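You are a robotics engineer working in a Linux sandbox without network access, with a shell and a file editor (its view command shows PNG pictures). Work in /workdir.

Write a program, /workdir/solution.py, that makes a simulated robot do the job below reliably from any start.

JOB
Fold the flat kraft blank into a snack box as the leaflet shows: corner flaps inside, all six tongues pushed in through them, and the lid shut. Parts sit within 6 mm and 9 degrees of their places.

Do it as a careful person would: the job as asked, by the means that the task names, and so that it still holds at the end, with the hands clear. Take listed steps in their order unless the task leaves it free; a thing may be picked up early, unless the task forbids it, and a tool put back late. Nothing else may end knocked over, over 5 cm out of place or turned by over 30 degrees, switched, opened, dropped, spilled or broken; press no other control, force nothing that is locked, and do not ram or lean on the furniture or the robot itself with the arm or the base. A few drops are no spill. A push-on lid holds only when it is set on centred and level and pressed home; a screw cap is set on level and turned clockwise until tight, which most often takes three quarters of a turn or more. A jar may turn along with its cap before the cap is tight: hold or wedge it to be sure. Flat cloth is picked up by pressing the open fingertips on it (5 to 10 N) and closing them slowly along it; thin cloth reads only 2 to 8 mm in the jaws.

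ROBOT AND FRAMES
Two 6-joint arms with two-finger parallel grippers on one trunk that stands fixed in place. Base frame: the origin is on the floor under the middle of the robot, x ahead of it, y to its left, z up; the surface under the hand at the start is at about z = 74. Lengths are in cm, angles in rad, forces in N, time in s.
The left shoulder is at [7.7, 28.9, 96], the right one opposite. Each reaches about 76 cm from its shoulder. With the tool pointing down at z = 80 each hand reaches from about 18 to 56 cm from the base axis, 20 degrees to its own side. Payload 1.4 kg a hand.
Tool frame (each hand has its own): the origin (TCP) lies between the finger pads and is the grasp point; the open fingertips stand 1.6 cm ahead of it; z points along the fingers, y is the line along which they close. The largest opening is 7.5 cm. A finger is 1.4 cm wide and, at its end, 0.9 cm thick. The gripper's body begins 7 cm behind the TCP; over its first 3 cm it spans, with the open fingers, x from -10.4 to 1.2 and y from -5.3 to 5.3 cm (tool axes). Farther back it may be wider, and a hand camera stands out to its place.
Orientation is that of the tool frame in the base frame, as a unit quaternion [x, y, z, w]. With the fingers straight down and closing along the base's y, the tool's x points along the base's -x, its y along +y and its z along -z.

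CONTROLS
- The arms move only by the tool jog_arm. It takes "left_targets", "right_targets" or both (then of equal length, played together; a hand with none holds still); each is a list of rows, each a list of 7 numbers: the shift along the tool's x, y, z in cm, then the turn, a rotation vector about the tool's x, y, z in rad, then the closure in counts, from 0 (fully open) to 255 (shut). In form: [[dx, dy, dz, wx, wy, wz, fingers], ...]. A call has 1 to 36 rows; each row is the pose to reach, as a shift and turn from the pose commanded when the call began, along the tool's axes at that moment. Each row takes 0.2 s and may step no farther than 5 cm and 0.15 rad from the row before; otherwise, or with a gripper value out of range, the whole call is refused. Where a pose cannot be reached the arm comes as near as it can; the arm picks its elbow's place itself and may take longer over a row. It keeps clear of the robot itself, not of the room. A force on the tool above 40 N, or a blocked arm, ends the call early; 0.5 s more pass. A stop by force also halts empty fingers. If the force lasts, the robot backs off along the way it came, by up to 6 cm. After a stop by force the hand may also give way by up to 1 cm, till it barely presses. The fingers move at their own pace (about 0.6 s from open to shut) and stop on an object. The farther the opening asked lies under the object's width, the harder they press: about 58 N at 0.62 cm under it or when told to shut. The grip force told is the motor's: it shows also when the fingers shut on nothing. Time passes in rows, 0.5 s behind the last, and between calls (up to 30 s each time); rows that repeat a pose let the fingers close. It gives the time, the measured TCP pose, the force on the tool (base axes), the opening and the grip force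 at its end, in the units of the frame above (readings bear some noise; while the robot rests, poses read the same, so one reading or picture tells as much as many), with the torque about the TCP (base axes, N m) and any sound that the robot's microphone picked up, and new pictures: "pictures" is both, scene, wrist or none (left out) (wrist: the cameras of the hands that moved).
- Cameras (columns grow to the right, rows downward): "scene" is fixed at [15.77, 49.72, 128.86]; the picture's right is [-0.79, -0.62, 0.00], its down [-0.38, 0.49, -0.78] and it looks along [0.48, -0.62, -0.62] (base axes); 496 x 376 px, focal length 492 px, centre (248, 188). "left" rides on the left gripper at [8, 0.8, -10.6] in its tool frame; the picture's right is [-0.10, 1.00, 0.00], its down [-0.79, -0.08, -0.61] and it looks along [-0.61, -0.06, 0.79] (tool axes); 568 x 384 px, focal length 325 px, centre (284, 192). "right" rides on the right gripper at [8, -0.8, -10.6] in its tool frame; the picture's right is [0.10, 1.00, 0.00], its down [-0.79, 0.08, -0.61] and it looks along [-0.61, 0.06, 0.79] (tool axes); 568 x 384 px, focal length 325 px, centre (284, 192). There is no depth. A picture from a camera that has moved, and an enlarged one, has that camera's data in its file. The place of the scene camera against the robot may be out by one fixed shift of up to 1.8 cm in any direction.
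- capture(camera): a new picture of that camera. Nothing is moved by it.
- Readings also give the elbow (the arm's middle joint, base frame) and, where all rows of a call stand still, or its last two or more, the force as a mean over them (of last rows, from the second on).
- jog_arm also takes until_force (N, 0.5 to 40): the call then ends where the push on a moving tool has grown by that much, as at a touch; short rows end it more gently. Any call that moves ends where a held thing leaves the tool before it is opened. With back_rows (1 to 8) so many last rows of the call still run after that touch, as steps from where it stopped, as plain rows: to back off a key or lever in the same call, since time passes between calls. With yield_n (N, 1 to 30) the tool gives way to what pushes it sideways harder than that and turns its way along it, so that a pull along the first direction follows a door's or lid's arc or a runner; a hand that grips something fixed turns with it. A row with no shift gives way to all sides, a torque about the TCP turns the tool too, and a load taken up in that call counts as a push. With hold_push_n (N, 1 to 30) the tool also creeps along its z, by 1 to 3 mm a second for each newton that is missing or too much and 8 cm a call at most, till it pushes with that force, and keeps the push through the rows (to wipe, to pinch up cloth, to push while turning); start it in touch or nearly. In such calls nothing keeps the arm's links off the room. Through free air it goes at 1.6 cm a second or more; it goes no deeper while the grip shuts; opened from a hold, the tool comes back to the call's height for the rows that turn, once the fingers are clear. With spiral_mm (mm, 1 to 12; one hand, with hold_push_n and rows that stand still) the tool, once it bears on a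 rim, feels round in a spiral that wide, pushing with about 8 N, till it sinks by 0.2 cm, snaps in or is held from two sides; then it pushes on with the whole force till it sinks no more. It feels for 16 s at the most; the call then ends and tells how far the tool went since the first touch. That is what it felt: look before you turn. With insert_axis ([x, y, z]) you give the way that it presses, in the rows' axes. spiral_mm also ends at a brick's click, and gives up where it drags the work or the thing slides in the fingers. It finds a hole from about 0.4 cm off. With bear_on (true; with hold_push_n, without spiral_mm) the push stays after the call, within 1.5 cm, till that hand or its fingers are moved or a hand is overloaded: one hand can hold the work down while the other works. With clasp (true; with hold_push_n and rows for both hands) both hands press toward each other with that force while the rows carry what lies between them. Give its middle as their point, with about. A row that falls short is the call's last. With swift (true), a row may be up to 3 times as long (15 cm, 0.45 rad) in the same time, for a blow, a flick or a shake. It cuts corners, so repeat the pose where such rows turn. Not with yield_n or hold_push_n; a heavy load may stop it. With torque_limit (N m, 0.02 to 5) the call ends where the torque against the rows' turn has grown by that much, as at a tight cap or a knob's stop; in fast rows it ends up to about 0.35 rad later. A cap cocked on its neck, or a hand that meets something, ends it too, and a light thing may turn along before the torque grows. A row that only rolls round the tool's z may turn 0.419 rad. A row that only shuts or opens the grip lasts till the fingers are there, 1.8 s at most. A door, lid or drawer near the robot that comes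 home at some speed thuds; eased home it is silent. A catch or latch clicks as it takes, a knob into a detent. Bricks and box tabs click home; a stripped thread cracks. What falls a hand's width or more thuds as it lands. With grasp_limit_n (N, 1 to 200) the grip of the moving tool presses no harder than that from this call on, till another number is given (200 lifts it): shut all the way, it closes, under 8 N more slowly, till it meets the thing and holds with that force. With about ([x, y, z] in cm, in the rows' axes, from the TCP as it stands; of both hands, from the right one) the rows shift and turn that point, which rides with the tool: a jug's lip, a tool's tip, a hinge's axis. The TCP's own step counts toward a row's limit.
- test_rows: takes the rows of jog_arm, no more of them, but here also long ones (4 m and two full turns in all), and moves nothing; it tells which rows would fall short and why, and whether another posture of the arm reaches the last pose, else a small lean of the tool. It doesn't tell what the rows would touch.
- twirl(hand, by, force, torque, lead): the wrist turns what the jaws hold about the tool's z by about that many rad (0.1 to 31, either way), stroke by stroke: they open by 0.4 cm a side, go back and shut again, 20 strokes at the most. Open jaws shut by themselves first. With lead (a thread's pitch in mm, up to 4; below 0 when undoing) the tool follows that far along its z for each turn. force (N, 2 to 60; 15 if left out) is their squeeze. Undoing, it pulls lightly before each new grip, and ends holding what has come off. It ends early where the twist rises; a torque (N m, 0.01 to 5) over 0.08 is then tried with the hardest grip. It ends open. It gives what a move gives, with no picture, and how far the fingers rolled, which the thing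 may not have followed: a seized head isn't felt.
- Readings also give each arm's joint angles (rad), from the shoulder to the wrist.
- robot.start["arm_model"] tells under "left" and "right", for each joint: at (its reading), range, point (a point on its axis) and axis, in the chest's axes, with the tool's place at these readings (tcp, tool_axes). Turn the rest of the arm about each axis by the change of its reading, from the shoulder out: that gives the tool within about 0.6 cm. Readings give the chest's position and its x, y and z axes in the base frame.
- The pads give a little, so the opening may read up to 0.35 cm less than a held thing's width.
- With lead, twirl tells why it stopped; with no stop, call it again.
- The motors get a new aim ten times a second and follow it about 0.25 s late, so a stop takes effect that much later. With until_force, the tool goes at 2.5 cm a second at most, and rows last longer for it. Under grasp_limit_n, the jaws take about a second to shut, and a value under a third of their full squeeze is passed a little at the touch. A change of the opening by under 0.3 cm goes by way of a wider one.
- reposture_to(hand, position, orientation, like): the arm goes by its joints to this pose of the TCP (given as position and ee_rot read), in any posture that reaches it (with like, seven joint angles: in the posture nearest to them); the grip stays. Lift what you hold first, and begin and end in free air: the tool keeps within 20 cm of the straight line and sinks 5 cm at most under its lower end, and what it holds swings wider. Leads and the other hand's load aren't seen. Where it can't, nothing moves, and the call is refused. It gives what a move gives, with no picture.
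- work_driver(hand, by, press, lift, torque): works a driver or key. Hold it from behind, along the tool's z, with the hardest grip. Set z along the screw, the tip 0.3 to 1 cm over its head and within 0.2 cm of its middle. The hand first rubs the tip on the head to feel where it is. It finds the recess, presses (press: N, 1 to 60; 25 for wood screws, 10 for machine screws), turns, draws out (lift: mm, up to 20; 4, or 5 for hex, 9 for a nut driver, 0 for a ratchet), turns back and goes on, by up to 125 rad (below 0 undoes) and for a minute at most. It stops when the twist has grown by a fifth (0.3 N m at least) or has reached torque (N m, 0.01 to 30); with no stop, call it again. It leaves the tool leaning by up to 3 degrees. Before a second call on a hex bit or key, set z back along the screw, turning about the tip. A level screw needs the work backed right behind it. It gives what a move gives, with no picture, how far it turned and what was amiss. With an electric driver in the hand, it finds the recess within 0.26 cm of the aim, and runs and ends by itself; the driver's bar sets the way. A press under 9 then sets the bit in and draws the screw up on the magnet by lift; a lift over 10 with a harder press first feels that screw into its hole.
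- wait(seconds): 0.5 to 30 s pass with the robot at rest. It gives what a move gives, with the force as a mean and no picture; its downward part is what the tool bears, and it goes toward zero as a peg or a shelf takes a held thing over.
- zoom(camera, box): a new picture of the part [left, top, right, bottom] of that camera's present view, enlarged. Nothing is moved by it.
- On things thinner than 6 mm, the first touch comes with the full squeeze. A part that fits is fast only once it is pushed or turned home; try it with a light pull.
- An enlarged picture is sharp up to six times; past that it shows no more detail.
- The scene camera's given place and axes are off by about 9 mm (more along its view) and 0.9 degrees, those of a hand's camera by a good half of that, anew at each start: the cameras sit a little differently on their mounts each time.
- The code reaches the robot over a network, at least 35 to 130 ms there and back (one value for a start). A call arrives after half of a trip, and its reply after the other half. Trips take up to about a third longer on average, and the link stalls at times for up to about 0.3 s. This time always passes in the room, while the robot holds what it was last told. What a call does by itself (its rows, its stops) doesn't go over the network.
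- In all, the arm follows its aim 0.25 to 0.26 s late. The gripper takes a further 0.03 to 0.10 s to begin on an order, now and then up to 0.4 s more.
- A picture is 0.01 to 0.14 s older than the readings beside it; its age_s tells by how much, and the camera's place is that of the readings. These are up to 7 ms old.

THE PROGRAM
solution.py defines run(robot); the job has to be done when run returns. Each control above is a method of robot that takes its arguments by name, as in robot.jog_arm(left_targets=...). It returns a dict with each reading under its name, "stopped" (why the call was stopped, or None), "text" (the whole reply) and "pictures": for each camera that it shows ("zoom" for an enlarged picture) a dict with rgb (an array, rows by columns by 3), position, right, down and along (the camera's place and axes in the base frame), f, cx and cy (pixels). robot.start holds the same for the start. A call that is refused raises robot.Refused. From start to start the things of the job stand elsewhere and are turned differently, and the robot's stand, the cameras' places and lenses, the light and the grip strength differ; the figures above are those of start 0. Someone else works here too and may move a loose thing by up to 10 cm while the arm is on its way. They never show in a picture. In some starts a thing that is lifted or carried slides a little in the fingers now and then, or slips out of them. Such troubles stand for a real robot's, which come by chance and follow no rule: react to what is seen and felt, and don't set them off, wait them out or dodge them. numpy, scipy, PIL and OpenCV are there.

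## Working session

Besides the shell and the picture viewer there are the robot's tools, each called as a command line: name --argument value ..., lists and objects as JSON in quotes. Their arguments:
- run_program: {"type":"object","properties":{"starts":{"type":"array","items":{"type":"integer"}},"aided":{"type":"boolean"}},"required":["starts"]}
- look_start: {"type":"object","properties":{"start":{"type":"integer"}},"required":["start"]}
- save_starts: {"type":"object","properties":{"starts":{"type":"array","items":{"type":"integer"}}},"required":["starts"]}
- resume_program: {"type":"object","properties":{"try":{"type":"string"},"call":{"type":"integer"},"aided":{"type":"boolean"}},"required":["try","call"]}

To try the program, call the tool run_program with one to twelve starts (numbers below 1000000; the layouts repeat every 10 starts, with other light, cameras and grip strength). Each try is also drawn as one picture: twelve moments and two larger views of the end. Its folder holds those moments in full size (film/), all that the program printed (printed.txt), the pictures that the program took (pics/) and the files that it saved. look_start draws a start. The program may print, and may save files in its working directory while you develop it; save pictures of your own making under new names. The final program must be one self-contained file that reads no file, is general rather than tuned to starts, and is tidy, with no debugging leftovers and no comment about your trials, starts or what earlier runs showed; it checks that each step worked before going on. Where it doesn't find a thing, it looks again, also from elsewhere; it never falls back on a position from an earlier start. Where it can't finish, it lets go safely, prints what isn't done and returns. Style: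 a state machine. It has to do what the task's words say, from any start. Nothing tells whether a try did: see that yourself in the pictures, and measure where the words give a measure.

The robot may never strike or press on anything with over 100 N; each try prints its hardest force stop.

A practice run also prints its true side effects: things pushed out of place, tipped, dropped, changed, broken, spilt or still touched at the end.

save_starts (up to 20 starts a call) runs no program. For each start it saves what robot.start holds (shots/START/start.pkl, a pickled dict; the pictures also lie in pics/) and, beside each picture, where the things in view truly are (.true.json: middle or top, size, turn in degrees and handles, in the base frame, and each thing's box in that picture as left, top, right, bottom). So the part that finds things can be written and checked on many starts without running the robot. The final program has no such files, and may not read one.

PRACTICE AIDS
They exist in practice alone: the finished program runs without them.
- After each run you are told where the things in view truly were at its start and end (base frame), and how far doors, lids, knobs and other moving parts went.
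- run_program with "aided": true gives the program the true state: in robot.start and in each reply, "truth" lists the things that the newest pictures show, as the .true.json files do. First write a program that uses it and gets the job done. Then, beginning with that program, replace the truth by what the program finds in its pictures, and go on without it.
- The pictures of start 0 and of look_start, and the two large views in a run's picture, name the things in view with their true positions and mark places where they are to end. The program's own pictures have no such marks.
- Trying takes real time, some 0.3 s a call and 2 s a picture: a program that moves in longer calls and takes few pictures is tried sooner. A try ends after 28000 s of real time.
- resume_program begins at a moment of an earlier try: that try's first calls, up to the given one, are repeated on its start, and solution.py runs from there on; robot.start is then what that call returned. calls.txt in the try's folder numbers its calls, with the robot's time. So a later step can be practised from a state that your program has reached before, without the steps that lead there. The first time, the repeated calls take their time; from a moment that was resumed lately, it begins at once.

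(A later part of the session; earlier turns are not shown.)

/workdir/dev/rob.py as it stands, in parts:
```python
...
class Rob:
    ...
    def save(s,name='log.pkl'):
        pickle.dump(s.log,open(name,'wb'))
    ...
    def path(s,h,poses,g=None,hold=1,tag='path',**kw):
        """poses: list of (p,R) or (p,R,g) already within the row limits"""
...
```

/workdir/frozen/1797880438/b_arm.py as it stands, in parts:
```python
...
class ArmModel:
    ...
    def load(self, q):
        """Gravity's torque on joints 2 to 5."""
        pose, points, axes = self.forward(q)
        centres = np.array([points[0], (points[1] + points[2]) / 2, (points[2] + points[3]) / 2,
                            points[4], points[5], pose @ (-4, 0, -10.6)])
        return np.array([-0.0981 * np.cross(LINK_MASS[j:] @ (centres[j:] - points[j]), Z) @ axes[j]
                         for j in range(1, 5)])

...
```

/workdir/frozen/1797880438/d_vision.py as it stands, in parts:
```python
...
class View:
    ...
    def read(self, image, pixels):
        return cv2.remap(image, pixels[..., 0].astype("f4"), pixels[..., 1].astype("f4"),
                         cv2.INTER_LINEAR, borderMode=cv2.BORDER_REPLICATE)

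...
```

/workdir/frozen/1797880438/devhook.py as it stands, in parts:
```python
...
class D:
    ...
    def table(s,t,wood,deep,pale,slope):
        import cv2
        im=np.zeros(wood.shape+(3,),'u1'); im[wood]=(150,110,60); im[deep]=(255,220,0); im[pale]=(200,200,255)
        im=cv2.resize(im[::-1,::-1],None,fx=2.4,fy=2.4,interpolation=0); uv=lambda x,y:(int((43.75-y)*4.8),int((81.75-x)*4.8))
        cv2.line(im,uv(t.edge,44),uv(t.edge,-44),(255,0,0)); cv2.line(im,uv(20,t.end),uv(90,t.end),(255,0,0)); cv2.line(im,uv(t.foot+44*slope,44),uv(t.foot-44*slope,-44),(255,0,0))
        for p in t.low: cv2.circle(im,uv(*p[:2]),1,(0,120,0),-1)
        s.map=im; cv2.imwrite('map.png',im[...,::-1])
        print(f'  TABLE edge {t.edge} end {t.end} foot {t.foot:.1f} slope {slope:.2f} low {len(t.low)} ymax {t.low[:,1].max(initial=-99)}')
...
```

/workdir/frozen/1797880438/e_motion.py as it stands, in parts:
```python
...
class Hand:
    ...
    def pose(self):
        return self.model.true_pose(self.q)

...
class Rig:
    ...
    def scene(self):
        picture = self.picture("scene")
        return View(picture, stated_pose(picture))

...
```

```bash
cd /workdir; cat dev/lg.sh; cat dev/st.sh; cat dev/go.py; W=600 dev/st.sh 073
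```

```text
#!/bin/bash
grep -v "^   \(calib\|poke\|gauge\)\|stops so far: [0-9]*'\]$\|^  NOTE.*stopped in row\|^[a-z ]*[A-Za-z]*: " /workdir/runs/$1/log.txt | sed -e 's/ cpu=[0-9]*//' -e 's/^ *//' -e 's/  */ /g' -e 's/; the commanded pose is now the measured one//' -e 's/a move ended early: //' -e 's/STATE //'| cut -c1-${W:-220} | awk '/^[0-9]+ [a-z_]+ /{printf "\n"} {printf "%s; ",$0} END{printf "\n"}'
#!/bin/bash
# short state list with troubles
for d in /workdir/runs/$1*; do echo -n "$(basename $d): "; grep "^STATE\|^TROUBLE\|^FINAL\|^Not done\|Error" $d/log.txt | sed -e 's/^STATE \([0-9]*\) /\1:/;s/ t=.*//;s/set_corner_flap //;s/bend_tongues wall/bt/;s/lean_wall wall/lean/;s/look_again /LA/;s/set_skirt //;s/set_lid_flap //;s/push_lid_tongue //;s/frontflap/ff/;s/backflap/bf/;s/^TROUBLE [0-9]* \(.\{0,50\}\).*< \(.*\)/!\1<\2/;s/^\(FINAL [A-Z]*\).*/\1/;s/, and the steps.*//' | tr '\n' ' ' | tr -s ' ' | cut -c1-${W:-900}; echo; done
"""Freeze src and write a dev solution.py.  usage: go.py [python statements run before the job]"""
import sys,shutil,os,time
d='/workdir/frozen/%d'%time.time(); shutil.copytree('/workdir/src',d,ignore=shutil.ignore_patterns('__pycache__'))
open('/workdir/solution.py','w').write(f'''import sys,traceback
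sys.path.insert(0,{d!r}); import i_job
sys.path.insert(0,'/workdir/dev')
from xp import *
DEV.verbose=False; DEV.looks=False
{chr(10).join(sys.argv[1:])}
def run(robot):
    out=sys.stdout
    try: i_job.run(robot)
    except StopIteration: print('STOPPED',DEV.rig.robot.n)
    except Exception: traceback.print_exc(file=sys.stdout)
    sys.stdout=out
''')
073_start20: 0:find 1:calibrate 77:place 102:ffL 130:ffR 157:bfL 185:bfR 211:bfR 238:btR 314:leanR 335:btL 407:btL 445:btL 483:btL 523:btL 561:btL 595:btL Not done: bend tongues wallL FINAL BAD 

073_start21: 0:find 1:calibrate 79:place 104:ffL 132:ffR !a move ended early: stopped in row 9 (right hand):<set_upright fold pin press play 142:LA 151:ffR !a move ended early: stopped in row 9 (right hand):<set_upright fold pin press play 161:LA 171:ffR !a move ended early: stopped in row 9 (right hand):<set_upright fold pin press play 181:LA 189:place 214:ffR !a move ended early: stopped in row 9 (right hand):<set_upright fold pin press play 224:LA 232:ffR !a move ended early: stopped in row 9 (right hand):<set_upright fold pin press play 242:LA 250:ffR !a move ended early: stopped in row 9 (right hand):

073_start22: 0:find 1:calibrate 76:place 100:ffL 127:ffR 155:bfL 181:bfR 209:btR 281:leanR 302:btL 372:btL 406:btL 444:btL 483:btL 519:btL 572:btL Not done: bend tongues wallL FINAL BAD 

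073_start23: 0:find 1:calibrate 75:place 101:place 126:ffL 153:ffR 182:bfL 210:bfL 239:bfR 267:btR 341:leanR 362:btL 433:btL 490:btL 530:roll_up 569:shut_wall wallR 589:slide_out 608:skirtR 635:skirtL 664:lidflapR 690:lidflapL 718:skirtL 745:skirtL 766:skirtL 793:skirtL 814:lidflapL 842:lidflapL 863:lidflapL 890:lidflapL 912:lidflapL 939:lidflapL Not done: set lid flap lidflapL FINAL BAD 

073_start24: 0:find 1:calibrate 75:place 99:ffL 127:ffR 155:bfL 182:bfR 209:btR 278:leanR 299:btL 373:leanL 394:roll_up !the card is not to be seen <roll_up push_wall survey 436:LA !the card is not to be seen <LAsurvey 448:LA !the card is not to be seen <LAsurvey 463:LA !the left hand has no way to reach the card <LAsurvey look_at choose 472:LA !the left hand has no way to reach the card <LAsurvey look_at choose 481:LA !the left hand has no way to reach the card <LAsurvey look_at choose 490:LA !the left hand has no way to reach the card <LAsurvey look_at choose 499:LA !the left hand has no way to reach the

073_start25: 0:find 1:calibrate 78:place 101:ffL 127:ffR 154:bfL 181:bfR 208:btR 284:leanR 305:btL 379:leanL 400:roll_up !the card is not to be seen <roll_up push_wall survey 443:LA !the card is not to be seen <LAsurvey 457:LA !the card is not to be seen <LAsurvey 472:LA !the card is not to be seen <LAsurvey 487:LA !the card is not to be seen <LAsurvey 503:LA !the right hand has no way to reach the card <LAsurvey look_at choose 515:LA !the right hand has no way to reach the card <LAsurvey look_at choose 527:LA !the right hand has no way to reach the card <LAsurvey look_at choose Not done: look again FINAL 

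073_start26: 0:find 1:calibrate 77:place 100:ffL 126:ffR 153:bfL 181:bfL 207:bfR 233:bfR 261:btR 330:leanR 351:btL 422:btL 458:btL 505:btL 542:btL 578:leanL 599:roll_up 638:shut_wall wallR 659:slide_out 678:skirtR 707:skirtL 734:lidflapR 760:lidflapR 788:lidflapL 816:lidtongueR 860:lidtongueL 904:stand_up 919:shut_lid 935:press_lip FINAL BAD 

073_start27: 0:find 1:calibrate 77:place 102:place 127:ffL 154:ffR 180:bfL 208:bfR 235:btR 307:leanR 328:btL 402:btL 441:btL 479:btL 518:btL 558:btL 596:btL Not done: bend tongues wallL FINAL BAD 

073_start28: 0:find 1:calibrate 77:place 104:place 129:ffL 156:ffR 184:bfL 211:bfR 238:bfR 265:btR 335:btR 372:btR 408:btR 442:btR 479:btR 517:leanR 538:btL !a move ended early: stopped in row 10 (right hand)<bend_tongues crease follow move play 593:LA 601:btL 638:leanL 659:roll_up 701:roll_up 743:roll_up 785:roll_up 828:roll_up 870:roll_up 912:roll_up Not done: roll up FINAL BAD 

073_start29: 0:find 1:calibrate 79:place !a move ended early: time_s: 143.8 left_position: [<place drag follow move play 97:LA 105:place !a move ended early: time_s: 184.5 left_position: [<place drag pin follow move play 115:LA !a move ended early: time_s: 194.0 left_position: [<LAsurvey park go play 120:LA 133:place 157:place 181:ffL 209:ffR 237:ffR 266:bfL 301:bfL 329:bfR 359:btR 434:leanR 456:btL 543:btL 583:btL 623:btL 663:btL 702:btL 741:btL 779:leanL 800:roll_up 840:shut_wall wallR 861:slide_out 882:skirtR 910:skirtL 938:skirtL 966:lidflapR 1010:lidflapR 1038:lidflapR 1065:lidflapL 1093:lidtongueR !t
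```

```bash
cd /workdir; for s in 23 24 25 26 29; do echo "== $s"; grep -n -A22 "STATE.*roll_up" runs/073_start$s/log.txt | cut -c1-220 | head -26; done
```

```text
== 23
136:STATE 530 roll_up  t=660 cpu=44
137-   edge 3 0.23 -0.07
138-   begun 0.07 0.48
139-   risen -0.23 0.21
140-   unpinned floor=90.4 front=91.1 wallL=65.8 wallR=65.0 box=[43.0, 9.3] 92 t90 
141-   door floor=90.6 front=91.1 wallL=81.6 frontflapL=89.5 backflapL=89.0 box=[42.9, 9.4] 91 t91 
142-  SEEN 569 t=724 (878, 1065) [49.  10.1] 91.9 floor=88 frontflapL=86(89) backflapL=80(89) wallR=66 backflapR=89
143-STATE 569 shut_wall wallR t=724 cpu=57
144-   door floor=90.6 front=91.1 wallR=81.8 frontflapR=89.9 backflapR=89.0 box=[43.0, 9.4] 91 t91 
145-  SEEN 589 t=756 (860, 1044) [49.  10.2] 92.1 backflapL=78(89)
146-STATE 589 slide_out  t=756 cpu=65
147-   clasp floor=89.5 front=88.0 wallL=82.1 wallR=86.8 frontflapL=89.2 frontflapR=99.1 backflapL=88.9 backflapR=89.2 box=[43.5, 9.6] 90 t90 
148-   squeezed floor=88.2 front=88.9 wallL=90.5 wallR=90.5 frontflapL=104.6 frontflapR=94.6 backflapL=93.1 backflapR=92.7 box=[43.3, 9.6] 91 t88 
149-  SEEN 608 t=786 (1178, 1381) [63.  9.] 89.3 frontflapL=90(105) frontflapR=92(94) backflapR=90(93) skirtR=14(12)
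150-STATE 608 set_skirt skirtR t=786 cpu=67
151-   edge 3 0.28 -0.1
152-   begun -0.36 0.16
153-   risen 0.77 0.24
154-  SEEN 635 t=838 (1163, 1423) [63.1  9. ] 89.1 frontflapL=89(105) backflapL=44? frontflapR=89 backflapR=88(90)
155-STATE 635 set_skirt skirtL t=838 cpu=78
156-   edge 3 0.21 -0.02
157-   begun -0.17 0.02
158-   risen 1.15 -0.19
== 24
100:STATE 394 roll_up  t=520 cpu=35
101-   edge 3 0.25 -0.17
102-   begun 0.15 -0.04
103-   risen -0.21 0.09
104-   unpinned floor=73.1 front=91.1 wallL=64.0 wallR=64.1 box=[48.7, 5.6] 90 t73 
105-   door floor=73.2 front=91.1 wallL=82.0 frontflapL=89.8 backflapL=103.6 box=[48.7, 5.6] 90 t73 
106-  NOTE 425 None ['heard: thud, thud']
107-  SEEN 432 t=583 (361, 893) [52.8 -4.8] 90.0 floor=105? front=124? lid=-14? wallL=61? skirtL=11? lidflapL=3?
108-TROUBLE 432 the card is not to be seen < roll_up push_wall survey
109-roll up: the card is not to be seen
110-STATE 436 look_again  t=589 cpu=44
111-  SEEN 444 t=607 (314, 606) [52.6 -0.2] 91.6 floor=95? front=10? lid=87? lip=1? wallL=116? skirtL=11? lidflapL=4? wallR=69? frontflapR=88? skirtR=4?
112-TROUBLE 444 the card is not to be seen < look_again survey
113-look again: the card is not to be seen
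114-STATE 448 look_again  t=613 cpu=52
115-  SEEN 459 t=674 (150, 258) [64.5 17.4] 86.4 floor=4? front=59? lid=94? lip=7? wallL=40? backflapL=4? skirtL=3? lidflapL=3? wallR=0? skirtR=7?
116-TROUBLE 459 the card is not to be seen < look_again survey
117-look again: the card is not to be seen
118-STATE 463 look_again  t=681 cpu=83
119-   choose L (-95, 62, -15) inf/inf
120-TROUBLE 468 the left hand has no way to reach the card < look_again survey look_at choose
121-look again: the left hand has no way to reach the card
122-STATE 472 look_again  t=724 cpu=103
== 25
99:STATE 400 roll_up  t=526 cpu=35
100-   edge 3 0.33 0.01
101-   begun 0.16 0.16
102-   risen -0.13 0.2
103-   unpinned floor=73.4 front=91.1 wallL=62.9 wallR=64.0 box=[43.4, -2.6] 90 t73 
104-   door floor=73.6 front=91.1 wallR=82.2 frontflapR=89.5 backflapR=104.4 box=[43.3, -2.6] 91 t74 
105-  NOTE 431 None ['heard: thud, thud']
106-  SEEN 439 t=590 (367, 694) [ 60.5 -12.6] 90.0 floor=126? front=132? lid=60? lip=7? backflapL=6? wallR=57?
107-TROUBLE 439 the card is not to be seen < roll_up push_wall survey
108-roll up: the card is not to be seen
109-STATE 443 look_again  t=597 cpu=46
110-  SEEN 451 t=613 (333, 841) [60.3  2.8] 91.4 floor=129? front=34? wallL=65? backflapL=90? wallR=-0? frontflapR=-2? backflapR=84?
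111-TROUBLE 451 the card is not to be seen < look_again survey
112-look again: the card is not to be seen
113-STATE 457 look_again  t=621 cpu=53
114-  SEEN 468 t=687 (218, 391) [ 49.4 -12.2] 93.6 floor=59? front=10? lid=121? lip=-0? wallR=58? backflapR=76? skirtR=4? lidflapR=3?
115-TROUBLE 468 the card is not to be seen < look_again survey
116-look again: the card is not to be seen
117-STATE 472 look_again  t=694 cpu=85
118-  SEEN 483 t=762 (56, 99) [42.5 -5.4] 88.7 floor=124? backflapL=88? wallR=6? backflapR=2?
119-TROUBLE 483 the card is not to be seen < look_again survey
120-look again: the card is not to be seen
121-STATE 487 look_again  t=770 cpu=118
== 26
155:STATE 599 roll_up  t=748 cpu=48
156-   edge 3 0.26 -0.22
157-   begun -0.06 0.26
158-   risen -0.38 0.14
159-   unpinned floor=91.0 front=91.1 wallL=65.8 wallR=64.0 box=[42.5, -1.6] 91 t91 
160-   door floor=90.9 front=91.1 wallL=82.1 frontflapL=89.5 backflapL=89.1 box=[42.5, -1.6] 91 t91 
161-  SEEN 638 t=819 (924, 1097) [47.9 -0.7] 92.4 floor=88 backflapL=127(89) backtongueL=57(53) wallR=64
162-STATE 638 shut_wall wallR t=819 cpu=59
163-   door floor=91.2 front=91.1 wallR=81.9 frontflapR=89.5 backflapR=89.1  
164-  SEEN 659 t=852 (885, 1074) [48.1 -0.7] 92.4 backflapL=127(89) backtongueL=57(53)
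165-STATE 659 slide_out  t=852 cpu=67
166-   clasp floor=88.3 front=87.9 wallL=84.2 wallR=82.8 frontflapL=93.2 frontflapR=90.9 backflapL=88.9 backflapR=88.8  
167-   squeezed floor=88.2 front=88.7 wallL=90.5 wallR=89.4 frontflapL=105.3 frontflapR=89.6 backflapL=93.3 backflapR=89.3  
168-  SEEN 678 t=882 (1207, 1436) [63.8 -3.1] 89.6 lid=0 frontflapL=87(105) backflapL=95? skirtL=4(12) frontflapR=86(90) backflapR=86(89)
169-STATE 678 set_skirt skirtR t=882 cpu=75
170-   edge 3 0.01 -0.1
171-   begun -0.07 -0.0
172-   risen 0.89 0.04
173-  SEEN 707 t=931 (1134, 1418) [63.8 -3. ] 89.5 frontflapL=87(105) skirtL=4(12) frontflapR=86(90) backflapR=86(89)
174-STATE 707 set_skirt skirtL t=931 cpu=85
175-   edge 3 0.12 -0.12
176-   begun -0.17 -0.02
177-   risen 0.9 0.19
== 29
257:STATE 800 roll_up  t=953 cpu=90
258-   edge 3 0.28 -0.01
259-   begun 0.06 0.15
260-   risen -0.16 0.16
261-   unpinned floor=90.6 front=91.1 wallL=65.5 wallR=64.8 box=[43.2, 5.3] 91 t91 
262-   door floor=90.6 front=91.1 wallL=81.6 frontflapL=89.5 backflapL=89.0 box=[43.2, 5.4] 91 t91 
263-  SEEN 840 t=998 (976, 1142) [48.8  4.9] 90.2 front=88 backflapL=84(89) wallR=65 backflapR=89
264-STATE 840 shut_wall wallR t=998 cpu=95
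265-   door floor=90.6 front=91.1 wallR=80.3 frontflapR=89.5 backflapR=89.0 box=[43.2, 5.3] 91 t91 
266-  SEEN 861 t=1025 (926, 1128) [48.8  4.9] 90.3 backflapL=133(89) wallR=81
267-STATE 861 slide_out  t=1025 cpu=102
268-   clasp floor=88.0 front=87.7 wallL=81.9 wallR=83.7 frontflapL=89.6 frontflapR=92.3 backflapL=88.8 backflapR=91.1 box=[43.7, 5.6] 91 t88 
269-   squeezed floor=88.5 front=88.7 wallL=86.5 wallR=90.8 frontflapL=89.4 frontflapR=105.9 backflapL=89.1 backflapR=107.0 box=[43.6, 5.8] 92 t88 
270-  SEEN 882 t=1048 (1326, 1539) [62.9  4.3] 88.5 lip=13 wallL=87 frontflapL=83(89) backflapL=139? frontflapR=104 backflapR=103
271-STATE 882 set_skirt skirtR t=1048 cpu=105
272-   edge 3 0.24 -0.08
273-   begun -0.09 -0.24
274-   risen 1.03 0.04
275-  SEEN 910 t=1084 (1224, 1523) [62.9  4.4] 88.3 frontflapL=84(89) skirtR=87
276-STATE 910 set_skirt skirtL t=1084 cpu=114
277-   edge 3 0.21 -0.0
278-   begun -0.39 0.62
279-   risen 0.83 0.53
```

```bash
cd /workdir; ls runs/073_start24 | head -50; ls runs/073_start24/pics | grep png | awk -F_ '$1>=380 && $1<=440' ; sed -n 395,436p runs/073_start24/calls.txt | cut -c1-200; cat dev/mont.py
```

```text
calls.txt
film
film.png
log.txt
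map.png
pics
printed.txt
seen_127.pkl
seen_127.png
seen_155.pkl
seen_155.png
seen_182.pkl
seen_182.png
seen_209.pkl
seen_209.png
seen_274.pkl
seen_274.png
seen_299.pkl
seen_299.png
seen_369.pkl
seen_369.png
seen_394.pkl
seen_394.png
seen_432.pkl
seen_432.png
seen_444.pkl
seen_444.png
seen_459.pkl
seen_459.png
seen_99.pkl
seen_99.png
sight_229.png
sight_248.png
sight_317.png
sight_340.png
sight_75.png
snap_0.pkl
snap_1.pkl
snap_127.pkl
snap_155.pkl
snap_182.pkl
snap_209.pkl
snap_278.pkl
snap_299.pkl
snap_373.pkl
snap_394.pkl
snap_436.pkl
snap_448.pkl
snap_463.pkl
snap_472.pkl
384_right.png
389_right.png
392_right.png
394_right.png
396_right.png
398_right.png
400_right.png
410_left.png
415_right.png
417_zoom.png
419_zoom.png
438_left.png
395 723.6 s jog_arm
396 727.0 s jog_arm
397 728.6 s jog_arm
398 731.0 s jog_arm
399 734.8 s jog_arm
400 736.4 s jog_arm
401 737.6 s jog_arm
402 738.8 s jog_arm
403 740.1 s jog_arm
404 741.1 s jog_arm
405 746.5 s jog_arm
406 747.4 s jog_arm
407 749.0 s jog_arm
408 750.5 s jog_arm
409 752.2 s jog_arm
410 753.8 s jog_arm
411 755.5 s jog_arm
412 756.5 s jog_arm
413 759.0 s jog_arm
414 761.6 s jog_arm
415 766.9 s jog_arm
416 767.0 s capture
417 770.6 s jog_arm
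418 773.6 s jog_arm
419 774.4 s jog_arm
420 774.5 s capture
421 775.5 s jog_arm
422 777.1 s jog_arm
423 778.4 s jog_arm
424 779.8 s jog_arm
425 782.7 s jog_arm
426 786.3 s jog_arm
427 788.6 s jog_arm
428 789.7 s wait
429 789.8 s capture
430 792.5 s jog_arm
431 793.6 s wait
432 793.7 s capture
433 800.9 s jog_arm
434 801.7 s jog_arm
435 802.7 s jog_arm
436 803.8 s jog_arm
import sys,glob
from PIL import Image,ImageDraw
def mont(fs,out='/tmp/m.png',cols=3,scale=1.0):
    ims=[Image.open(f).convert('RGB') for f in fs]
    w=int(max(i.size[0] for i in ims)*scale);h=int(max(i.size[1] for i in ims)*scale)
    rows=(len(ims)+cols-1)//cols
    W=Image.new('RGB',(w*min(cols,len(ims)),h*rows))
    for k,(f,i) in enumerate(zip(fs,ims)):
        if scale!=1: i=i.resize((int(i.size[0]*scale),int(i.size[1]*scale)),Image.LANCZOS)
        ImageDraw.Draw(i).text((3,3),f.split('/')[-1][:-4],fill=(255,255,0))
        W.paste(i,(w*(k%cols),h*(k//cols)))
    W.save(out)
if __name__=='__main__':
    mont(sys.argv[3:],cols=int(sys.argv[1]),scale=float(sys.argv[2]))
```

```bash
cd /workdir; ls runs/073_start24/pics | grep png | tail -22 | tr '\n' ' '; echo;  ls runs/073_start24/pics | grep -c png; ls runs/073_start25/pics | grep png | tail -32 | tr '\n' ' '; ls runs/073_start24/film; cat dev/devkit.py | head -80
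```

```text
400_right.png 410_left.png 415_right.png 417_zoom.png 419_zoom.png 438_left.png 441_right.png 464_scene.png 468_scene.png 477_left.png 480_right.png 489_left.png 493_right.png 500_scene.png 505_left.png 508_right.png 516_scene.png 525_scene.png 534_scene.png 543_scene.png 552_scene.png 561_scene.png 
92
404_right.png 406_right.png 408_right.png 410_right.png 419_left.png 423_right.png 425_zoom.png 427_zoom.png 446_left.png 449_right.png 472_scene.png 476_scene.png 486_left.png 489_right.png 498_left.png 502_right.png 511_scene.png 516_left.png 519_right.png 527_scene.png 532_left.png 535_right.png 543_scene.png 548_left.png 552_right.png 560_scene.png 565_left.png 572_scene.png 577_left.png 584_scene.png 589_left.png 595_scene.png 00_0s.png
01_35s.png
02_95s.png
03_151s.png
04_214s.png
05_331s.png
06_461s.png
07_709s.png
08_775s.png
09_879s.png
10_978s.png
11_1036s.png
"""Development helpers: logging proxy, snapshots for resume_program, overlays."""
import sys,os,pickle,glob,time
sys.path.insert(0,'/workdir/src')
import numpy as np, cv2
np.set_printoptions(precision=2,suppress=True,linewidth=220)
TN={'kraft snack box front wall':'front','kraft snack box back wall':'back','kraft snack box lid':'lid','kraft snack box lid lip':'lip'}
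for s,n in (('left','L'),('right','R')):
    for a,b in (('wall','wall'),('front corner flap','frontflap'),('back corner flap','backflap'),('lid skirt','skirt'),('lid corner flap','lidflap'),('front tongue','fronttongue'),('back tongue','backtongue'),('lid tongue','lidtongue')):
        TN[f'kraft snack box {s} {a}']=b+n
class Proxy:
    def __init__(s,robot,n=0):
        s.r=robot; s.start=robot.start; s.Refused=robot.Refused; s.n=n; s.truth={}; s.box=None; s.note(robot.start)
    def note(s,r):
        for t in r.get('truth',[]) or []:
            if t['name'] in TN: s.truth[TN[t['name']]]=(t['now'],s.n)
            elif t['name']=='kraft snack box': s.box=(t,s.n)
    def __getattr__(s,k):
        def f(**kw):
            r=getattr(s.r,k)(**kw); s.n+=1; s.note(r)
            if k not in('capture','zoom','test_rows'):
                ex=[l for l in r['text'].split('\n') if l and not l.startswith(('left_','right_','time_s','chest','left joints','right joints'))]
                if r['stopped'] or ex: print('  NOTE',s.n,r['stopped'],ex)
            return r
        return f
    def __getstate__(s): return {'n':s.n}
    def __setstate__(s,d): s.__dict__.update(d)
    def fresh(s,since):
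        return {k:v for k,(v,n) in s.truth.items() if n>=since}
def snap(obj,rig,name=''):
    pickle.dump(obj,open(f'snap_{rig.robot.n}.pkl','wb')); print(f'SNAP {os.path.basename(os.getcwd())} call {rig.robot.n} {name}')
def load(run,n,robot):
    obj=pickle.load(open(f'/workdir/runs/{run}/snap_{n}.pkl','rb'))
    rig=obj['rig'] if isinstance(obj,dict) else obj.rig
    for h in rig.hands:
        if not hasattr(h,'lens'):
            p=pickle.load(open(f"/workdir/shots/{run.split('start')[1]}/start.pkl",'rb'))['pictures'][h.name]; h.lens=np.array([p['f'],p['cx'],p['cy']],float)
        if not hasattr(h,'push'): h.push=h.pushing=np.zeros(3)
    rig.robot=Proxy(robot,n); return obj
def draw(view,card,scale=1.0):
    from c_card import EDGE_KIND
    im=cv2.resize(view.rgb,None,fx=scale,fy=scale,interpolation=cv2.INTER_CUBIC)
    idx,_,px,_,seen=view.lines(card)
    for i,u,ok in zip(idx,px,view.inside(px,seen,0)):
        u=(u+.5)*scale-.5
        if ok: cv2.circle(im,(int(u[0]*16),int(u[1]*16)),12,[(255,0,0),(0,0,255),(0,160,0)][EDGE_KIND[i]],-1,cv2.LINE_AA,4)
    return im
def save(name,im): cv2.imwrite(name,im[...,::-1])
def tr(rig,*names,cams=('scene',)):
    n=rig.robot.n+1
    for c in cams: rig.picture(c)
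    t=rig.robot.fresh(n)
    b=rig.robot.box
    return ' '.join(f'{k}={t.get(k,"?")}' for k in names)+(f" box={b[0]['centre']} {b[0]['yaw']} t{b[0]['tilt']}" if b and b[1]>=n else '')
```

```bash
cd /workdir; python3 dev/mont.py 3 0.9 runs/073_start24/pics/{438_left,441_right,464_scene,468_scene}.png runs/073_start25/pics/{472_scene,476_scene}.png
```

```text
(no output)
```

View /tmp/m.png

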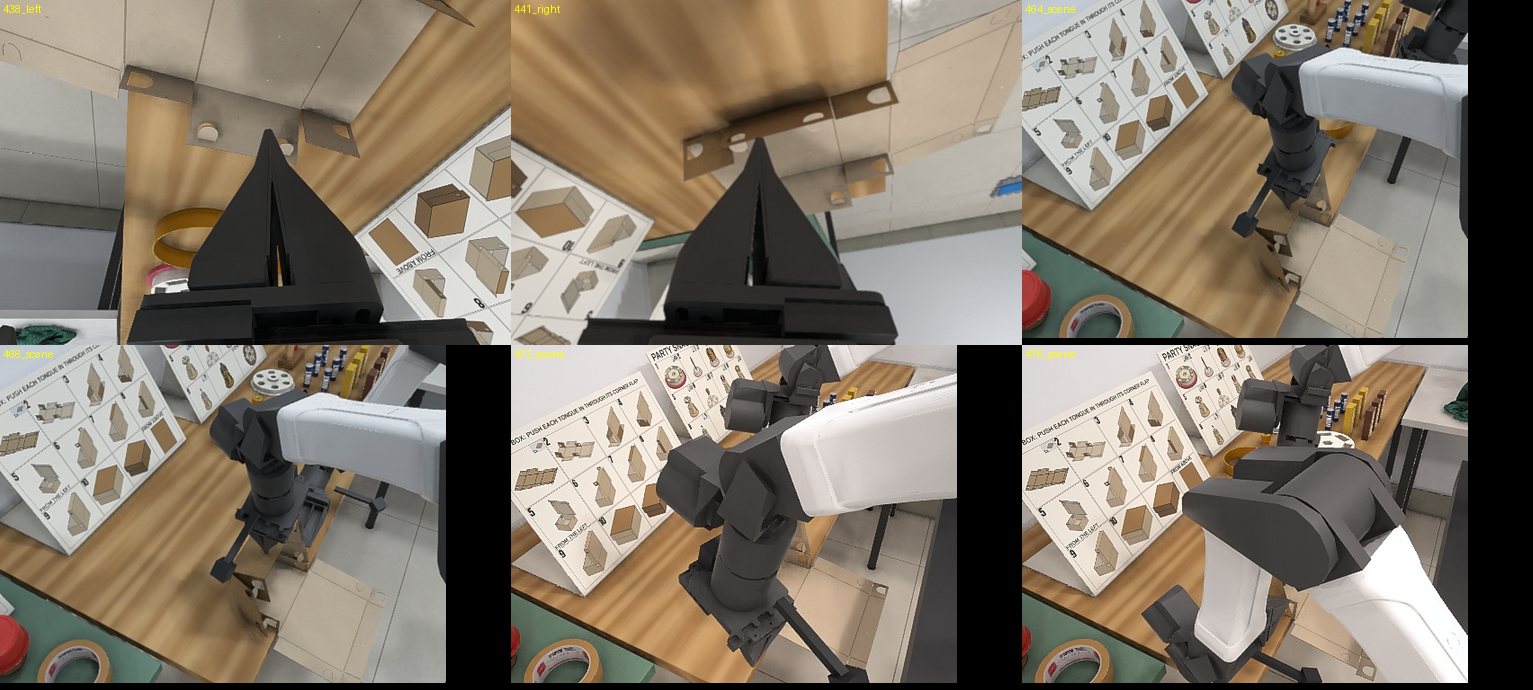

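```bash
cd /workdir; python3 dev/mont.py 3 0.9 runs/073_start24/pics/{477_left,480_right,500_scene}.png runs/073_start25/pics/{486_left,489_right,511_scene}.png
```

```text
(no output)
```

View /tmp/m.png

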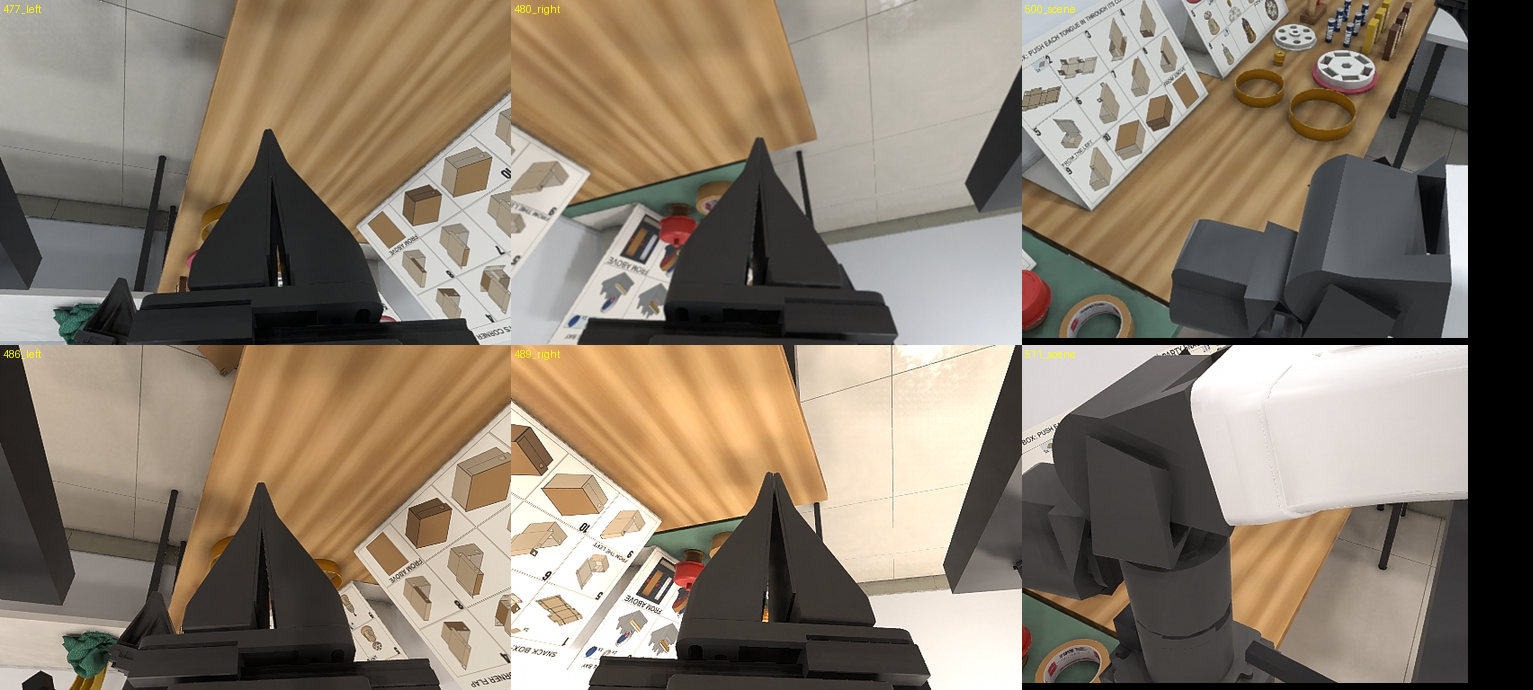

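```bash
cd /workdir; python3 - <<'E'
from PIL import Image
import glob
a=Image.open('runs/073_start24/pics/464_scene.png').crop((190,130,400,370)).resize((735,840),Image.LANCZOS)
print(sorted(glob.glob('runs/073_start23/pics/*scene.png')))
b=Image.open('runs/073_start24/film/08_775s.png'); print(b.size)
b=b.resize((int(b.size[0]*840/b.size[1]),840))
W=Image.new('RGB',(735+b.size[0],840)); W.paste(a,(0,0)); W.paste(b,(735,0)); W.save('/tmp/m.png')
E
for s in 23 24 25 26 29; do python3 - <<E
import pickle,sys,glob,re
sys.path.insert(0,'src'); sys.path.insert(0,'dev')
import i_job,devkit
L=open('runs/073_start$s/log.txt').read()
n=re.search(r'STATE (\d+) roll_up',L).group(1)
w=pickle.load(open(f'runs/073_start$s/snap_{n}.pkl','rb'))
f=sorted(glob.glob('runs/073_start$s/seen_*.pkl'),key=lambda f:int(f.split('_')[-1][:-4]))
f=[x for x in f if int(x.split('_')[-1][:-4])<=int(n)][-1]
t=pickle.load(open(f,'rb'))[2]
print($s,w.card.pose.p.round(1),w.table.edge,' '.join(f"{k}={w.card.angles[k]:.0f}({t.get(k,'?')})" for k in ('front','wallL','wallR','frontflapL','frontflapR','backflapL','backflapR','fronttongueL','backtongueL','fronttongueR','backtongueR')))
E
done
```

```text
['runs/073_start23/pics/000_scene.png', 'runs/073_start23/pics/001_scene.png', 'runs/073_start23/pics/1027_scene.png', 'runs/073_start23/pics/606_scene.png', 'runs/073_start23/pics/610_scene.png', 'runs/073_start23/pics/630_scene.png', 'runs/073_start23/pics/648_scene.png', 'runs/073_start23/pics/650_scene.png']
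(640, 400)
23 [48.9  9.9 74. ] 31.5 front=7(6.2) wallL=63(63.4) wallR=61(62.9) frontflapL=88(87.7) frontflapR=90(90.0) backflapL=86(86.5) backflapR=93(87.9) fronttongueL=65(66.0) backtongueL=66(66.7) fronttongueR=68(67.4) backtongueR=66(65.8)
24 [52.4  5.8 74.1] 41.0 front=6(6.6) wallL=62(62.1) wallR=60(62.4) frontflapL=90(89.8) frontflapR=91(90.1) backflapL=86(86.7) backflapR=89(86.9) fronttongueL=66(65.9) backtongueL=61(62.7) fronttongueR=66(64.7) backtongueR=66(64.4)
25 [48.  -2.5 74.1] 37.0 front=7(6.7) wallL=61(61.0) wallR=61(62.3) frontflapL=89(88.3) frontflapR=88(88.8) backflapL=86(86.2) backflapR=88(85.5) fronttongueL=67(65.7) backtongueL=64(61.9) fronttongueR=69(69.6) backtongueR=68(67.7)
26 [48.  -0.9 74.1] 36.5 front=7(6.9) wallL=64(63.5) wallR=57(63.0) frontflapL=90(88.2) frontflapR=86(86.5) backflapL=85(84.2) backflapR=87(84.4) fronttongueL=65(63.4) backtongueL=57(53.1) fronttongueR=67(65.8) backtongueR=68(67.3)
29 [48.8  4.7 74. ] 31.0 front=6(6.1) wallL=63(63.1) wallR=58(63.0) frontflapL=88(88.0) frontflapR=90(89.2) backflapL=87(87.3) backflapR=93(87.7) fronttongueL=64(64.4) backtongueL=65(66.5) fronttongueR=61(59.4) backtongueR=60(58.1)
```

View /tmp/m.png

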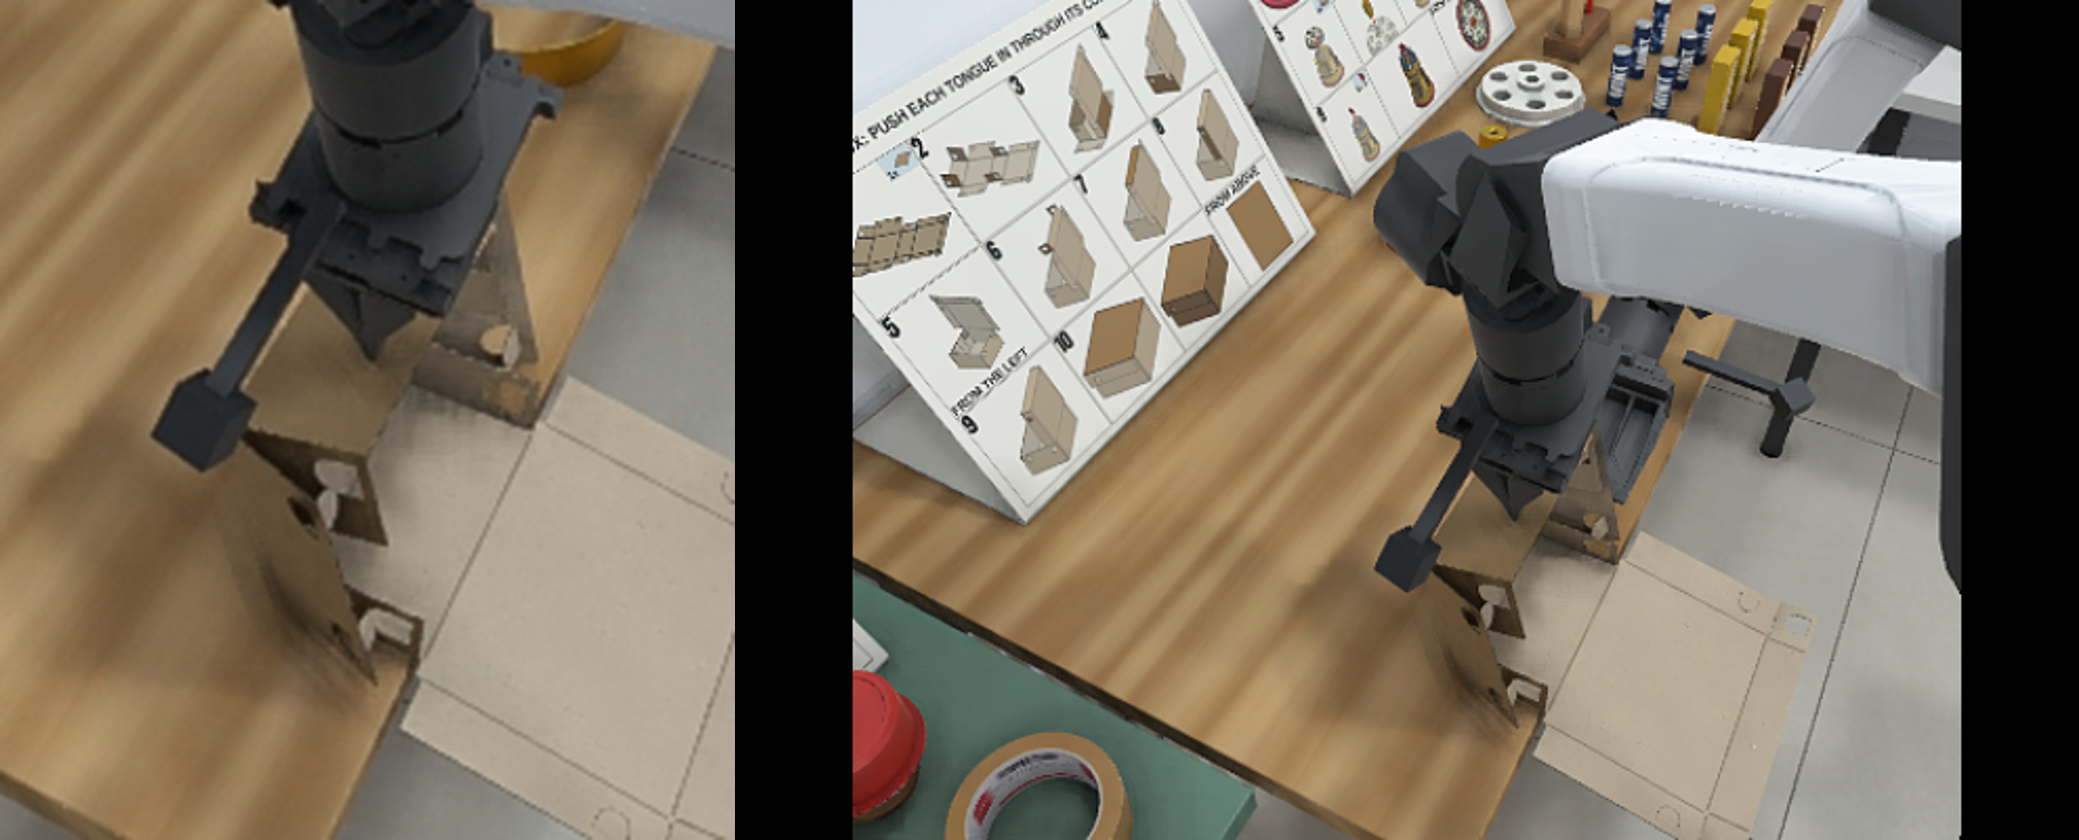

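```bash
cd /workdir; dev/lg.sh 073_start23 | sed -n '/^608/,$p' | cut -c1-420; echo; dev/lg.sh 073_start26 | sed -n '/^678/,$p' | cut -c1-520
```

```text
608 set_skirt skirtR t=786; edge 3 0.28 -0.1; begun -0.36 0.16; risen 0.77 0.24; SEEN 635 t=838 (1163, 1423) [63.1 9. ] 89.1 frontflapL=89(105) backflapL=44? frontflapR=89 backflapR=88(90); 
635 set_skirt skirtL t=838; edge 3 0.21 -0.02; begun -0.17 0.02; risen 1.15 -0.19; SEEN 664 t=885 (1090, 1379) [63. 9.1] 89.2 frontflapL=88(105); 
664 set_lid_flap lidflapR t=885; edge 3 0.07 -0.09; begun -0.03 0.08; risen 1.22 -0.01; SEEN 690 t=929 (1114, 1393) [63. 9.] 89.1 lip=6 frontflapL=89(105) skirtR=86(83) lidflapR=96(94); 
690 set_lid_flap lidflapL t=929; edge 3 0.24 -0.02; begun -0.0 0.06; risen 1.58 -0.44; SEEN 718 t=972 (1079, 1337) [63. 9.1] 89.0 frontflapL=88(104) skirtL=80 lidflapL=92(94) skirtR=86(83); 
718 set_skirt skirtL t=972; edge 0 -1.31 0.65; risen -1.25 0.96; SEEN 745 t=1011 (1075, 1339) [63. 9.1] 89.1 frontflapL=88(104) skirtL=95(96) lidflapL=87(88) skirtR=86(83); 
745 set_skirt skirtL t=1011; SEEN 766 t=1043 (1118, 1419) [63.1 9. ] 89.1 frontflapL=88(104) skirtL=74 lidflapL=67 skirtR=86(83); 
766 set_skirt skirtL t=1044; edge 0 -1.46 0.77; risen -1.36 0.86; SEEN 793 t=1084 (1052, 1303) [63.1 9. ] 89.1 frontflapL=103 skirtL=103 lidflapL=77 skirtR=86(83); 
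793 set_skirt skirtL t=1084; SEEN 814 t=1115 (1098, 1362) [63.1 9.1] 89.2 skirtL=82 skirtR=86(83); 
814 set_lid_flap lidflapL t=1115; edge 0 -1.53 0.92; risen -1.46 0.97; SEEN 842 t=1156 (1008, 1274) [63. 9.] 89.3 lidflapL=102(104) skirtR=86(83); 
842 set_lid_flap lidflapL t=1156; SEEN 863 t=1188 (1061, 1342) [62.9 9. ] 89.2 lidflapL=82(83) skirtR=86(83); 
863 set_lid_flap lidflapL t=1188; edge 0 -1.68 0.88; risen -1.77 1.03; SEEN 890 t=1226 (1057, 1334) [62.9 9.1] 89.3 lidflapL=102(104) skirtR=86(83); 
890 set_lid_flap lidflapL t=1226; SEEN 912 t=1258 (1062, 1328) [62.9 9.1] 89.4 lidflapL=82(84) skirtR=86(83); 
912 set_lid_flap lidflapL t=1258; edge 0 -1.86 0.9; risen -1.88 1.13; SEEN 939 t=1297 (1079, 1341) [62.9 9.2] 89.5 lidflapL=103 skirtR=86(83); 
939 set_lid_flap lidflapL t=1297; SEEN 960 t=1332 (1036, 1305) [62.8 9.2] 89.5 lidflapL=82; Not done: set lid flap lidflapL, and the steps after it.; END 962 t=1337; FINAL BAD lid,lip,frontflapL,lidtongueL,lidtongueR floor=88? front=88 lid=-0 lip=5 wallL=90? frontflapL=104? backflapL=89? skirtL=84? lidflapL=84 fronttongueL=66? backtongueL=66? lidtongueL=-0 wallR=90 frontflapR=90 back; 

678 set_skirt skirtR t=882; edge 3 0.01 -0.1; begun -0.07 -0.0; risen 0.89 0.04; SEEN 707 t=931 (1134, 1418) [63.8 -3. ] 89.5 frontflapL=87(105) skirtL=4(12) frontflapR=86(90) backflapR=86(89); 
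707 set_skirt skirtL t=931; edge 3 0.12 -0.12; begun -0.17 -0.02; risen 0.9 0.19; SEEN 734 t=968 (1154, 1409) [63.8 -3. ] 89.6 frontflapL=86(105) frontflapR=87(90) backflapR=86(89); 
734 set_lid_flap lidflapR t=968; edge 3 -0.07 -0.06; begun 0.08 -0.1; risen -1.53 0.72; SEEN 760 t=1008 (1145, 1413) [63.9 -3. ] 89.6 lip=6 frontflapL=86(105) frontflapR=86(90) backflapR=87(89) lidflapR=3; 
760 set_lid_flap lidflapR t=1009; edge 3 0.01 -0.08; begun 0.01 -0.08; risen 1.18 -0.11; SEEN 788 t=1051 (1132, 1413) [63.9 -3.1] 89.5 frontflapL=86(105) frontflapR=87(90) backflapR=86(89) lidflapR=93; 
788 set_lid_flap lidflapL t=1051; edge 3 0.65 -0.07; begun -0.23 0.04; risen 1.34 -0.04; SEEN 816 t=1090 (1150, 1415) [63.9 -2.9] 89.7 frontflapL=86(105) lidflapL=96 frontflapR=87(90) backflapR=87(89); 
816 push_lid_tongue lidtongueR t=1090; taken lip=36.8 lidflapL=96.2 lidflapR=92.5 skirtL=85.6 skirtR=84.5 box=[59.6, -4.0] 89 t77 ; sight (517, 726) [ 0.07 -0.15 0.15] 84.8; SEEN 856 t=1147 (1067, 1304) [63.7 -2.8] 90.1 lip=83 frontflapL=86(105) frontflapR=87(90) skirtR=91(89) lidtongueR=38(48); GAUGE lidtongueR 36.5 48.4; 
860 push_lid_tongue lidtongueL t=1153; taken lip=90.1 lidflapL=96.1 lidflapR=94.3 skirtL=85.6 skirtR=89.3 box=[58.6, -3.8] 89 t88 ; sight (540, 706) [-0.29 0.15 0.08] 85.4; SEEN 899 t=1198 (1073, 1310) [63.9 -2.7] 90.5 lip=84 frontflapL=86(105) lidtongueL=38(41) frontflapR=87(90) lidtongueR=37(48); GAUGE lidtongueL 34.5 41.4; 
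904 stand_up t=1204; stood lid=1.0 lip=83.0 skirtL=83.0 skirtR=90.1 box=[46.8, -2.2] 150 t0 ; SEEN 919 t=1227 (631, 769) [43.7 -6.6] 151.5 lid=2 frontflapL=107(105) lidtongueL=34(41) backflapR=85(89) skirtR=89 lidflapR=93 lidtongueR=37(48); 
919 shut_lid t=1227; choose L (-3, 44, 35) 1.7/0.5; on lid=6.1 lip=83.1 box=[46.8, -2.5] 151 t1 ; pressed lid=91.3 lip=83.8 skirtL=82.7 skirtR=90.0 lidtongueL=33.0 lidtongueR=22.8 box=[46.9, -2.8] 152 t0 ; SEEN 935 t=1250 (474, 602) [44. -6.8] 153.6 floor=84(89) front=95(89) lid=93 lip=80(84) frontflapL=106(102) fronttongueL=65(62) wallR=85(89) frontflapR=85(90) backflapR=87(89) lidtongueR=37(24); 
935 press_lip t=1250; SEEN 962 t=1283 (479, 603) [43.9 -6.8] 153.6 floor=84(89) front=95(89) lip=80(83) wallL=131(90) wallR=85(89) backflapR=89; The box is folded and shut.; END 964 t=1286; FINAL BAD frontflapL,backtongueL floor=89 front=89 lid=91 lip=83 wallL=90 frontflapL=102? backflapL=89 skirtL=83 lidflapL=93 fronttongueL=62? backtongueL=55? lidtongueL=35 wallR=89 frontflapR=90 backflapR=89 skirtR=90 li; 
```

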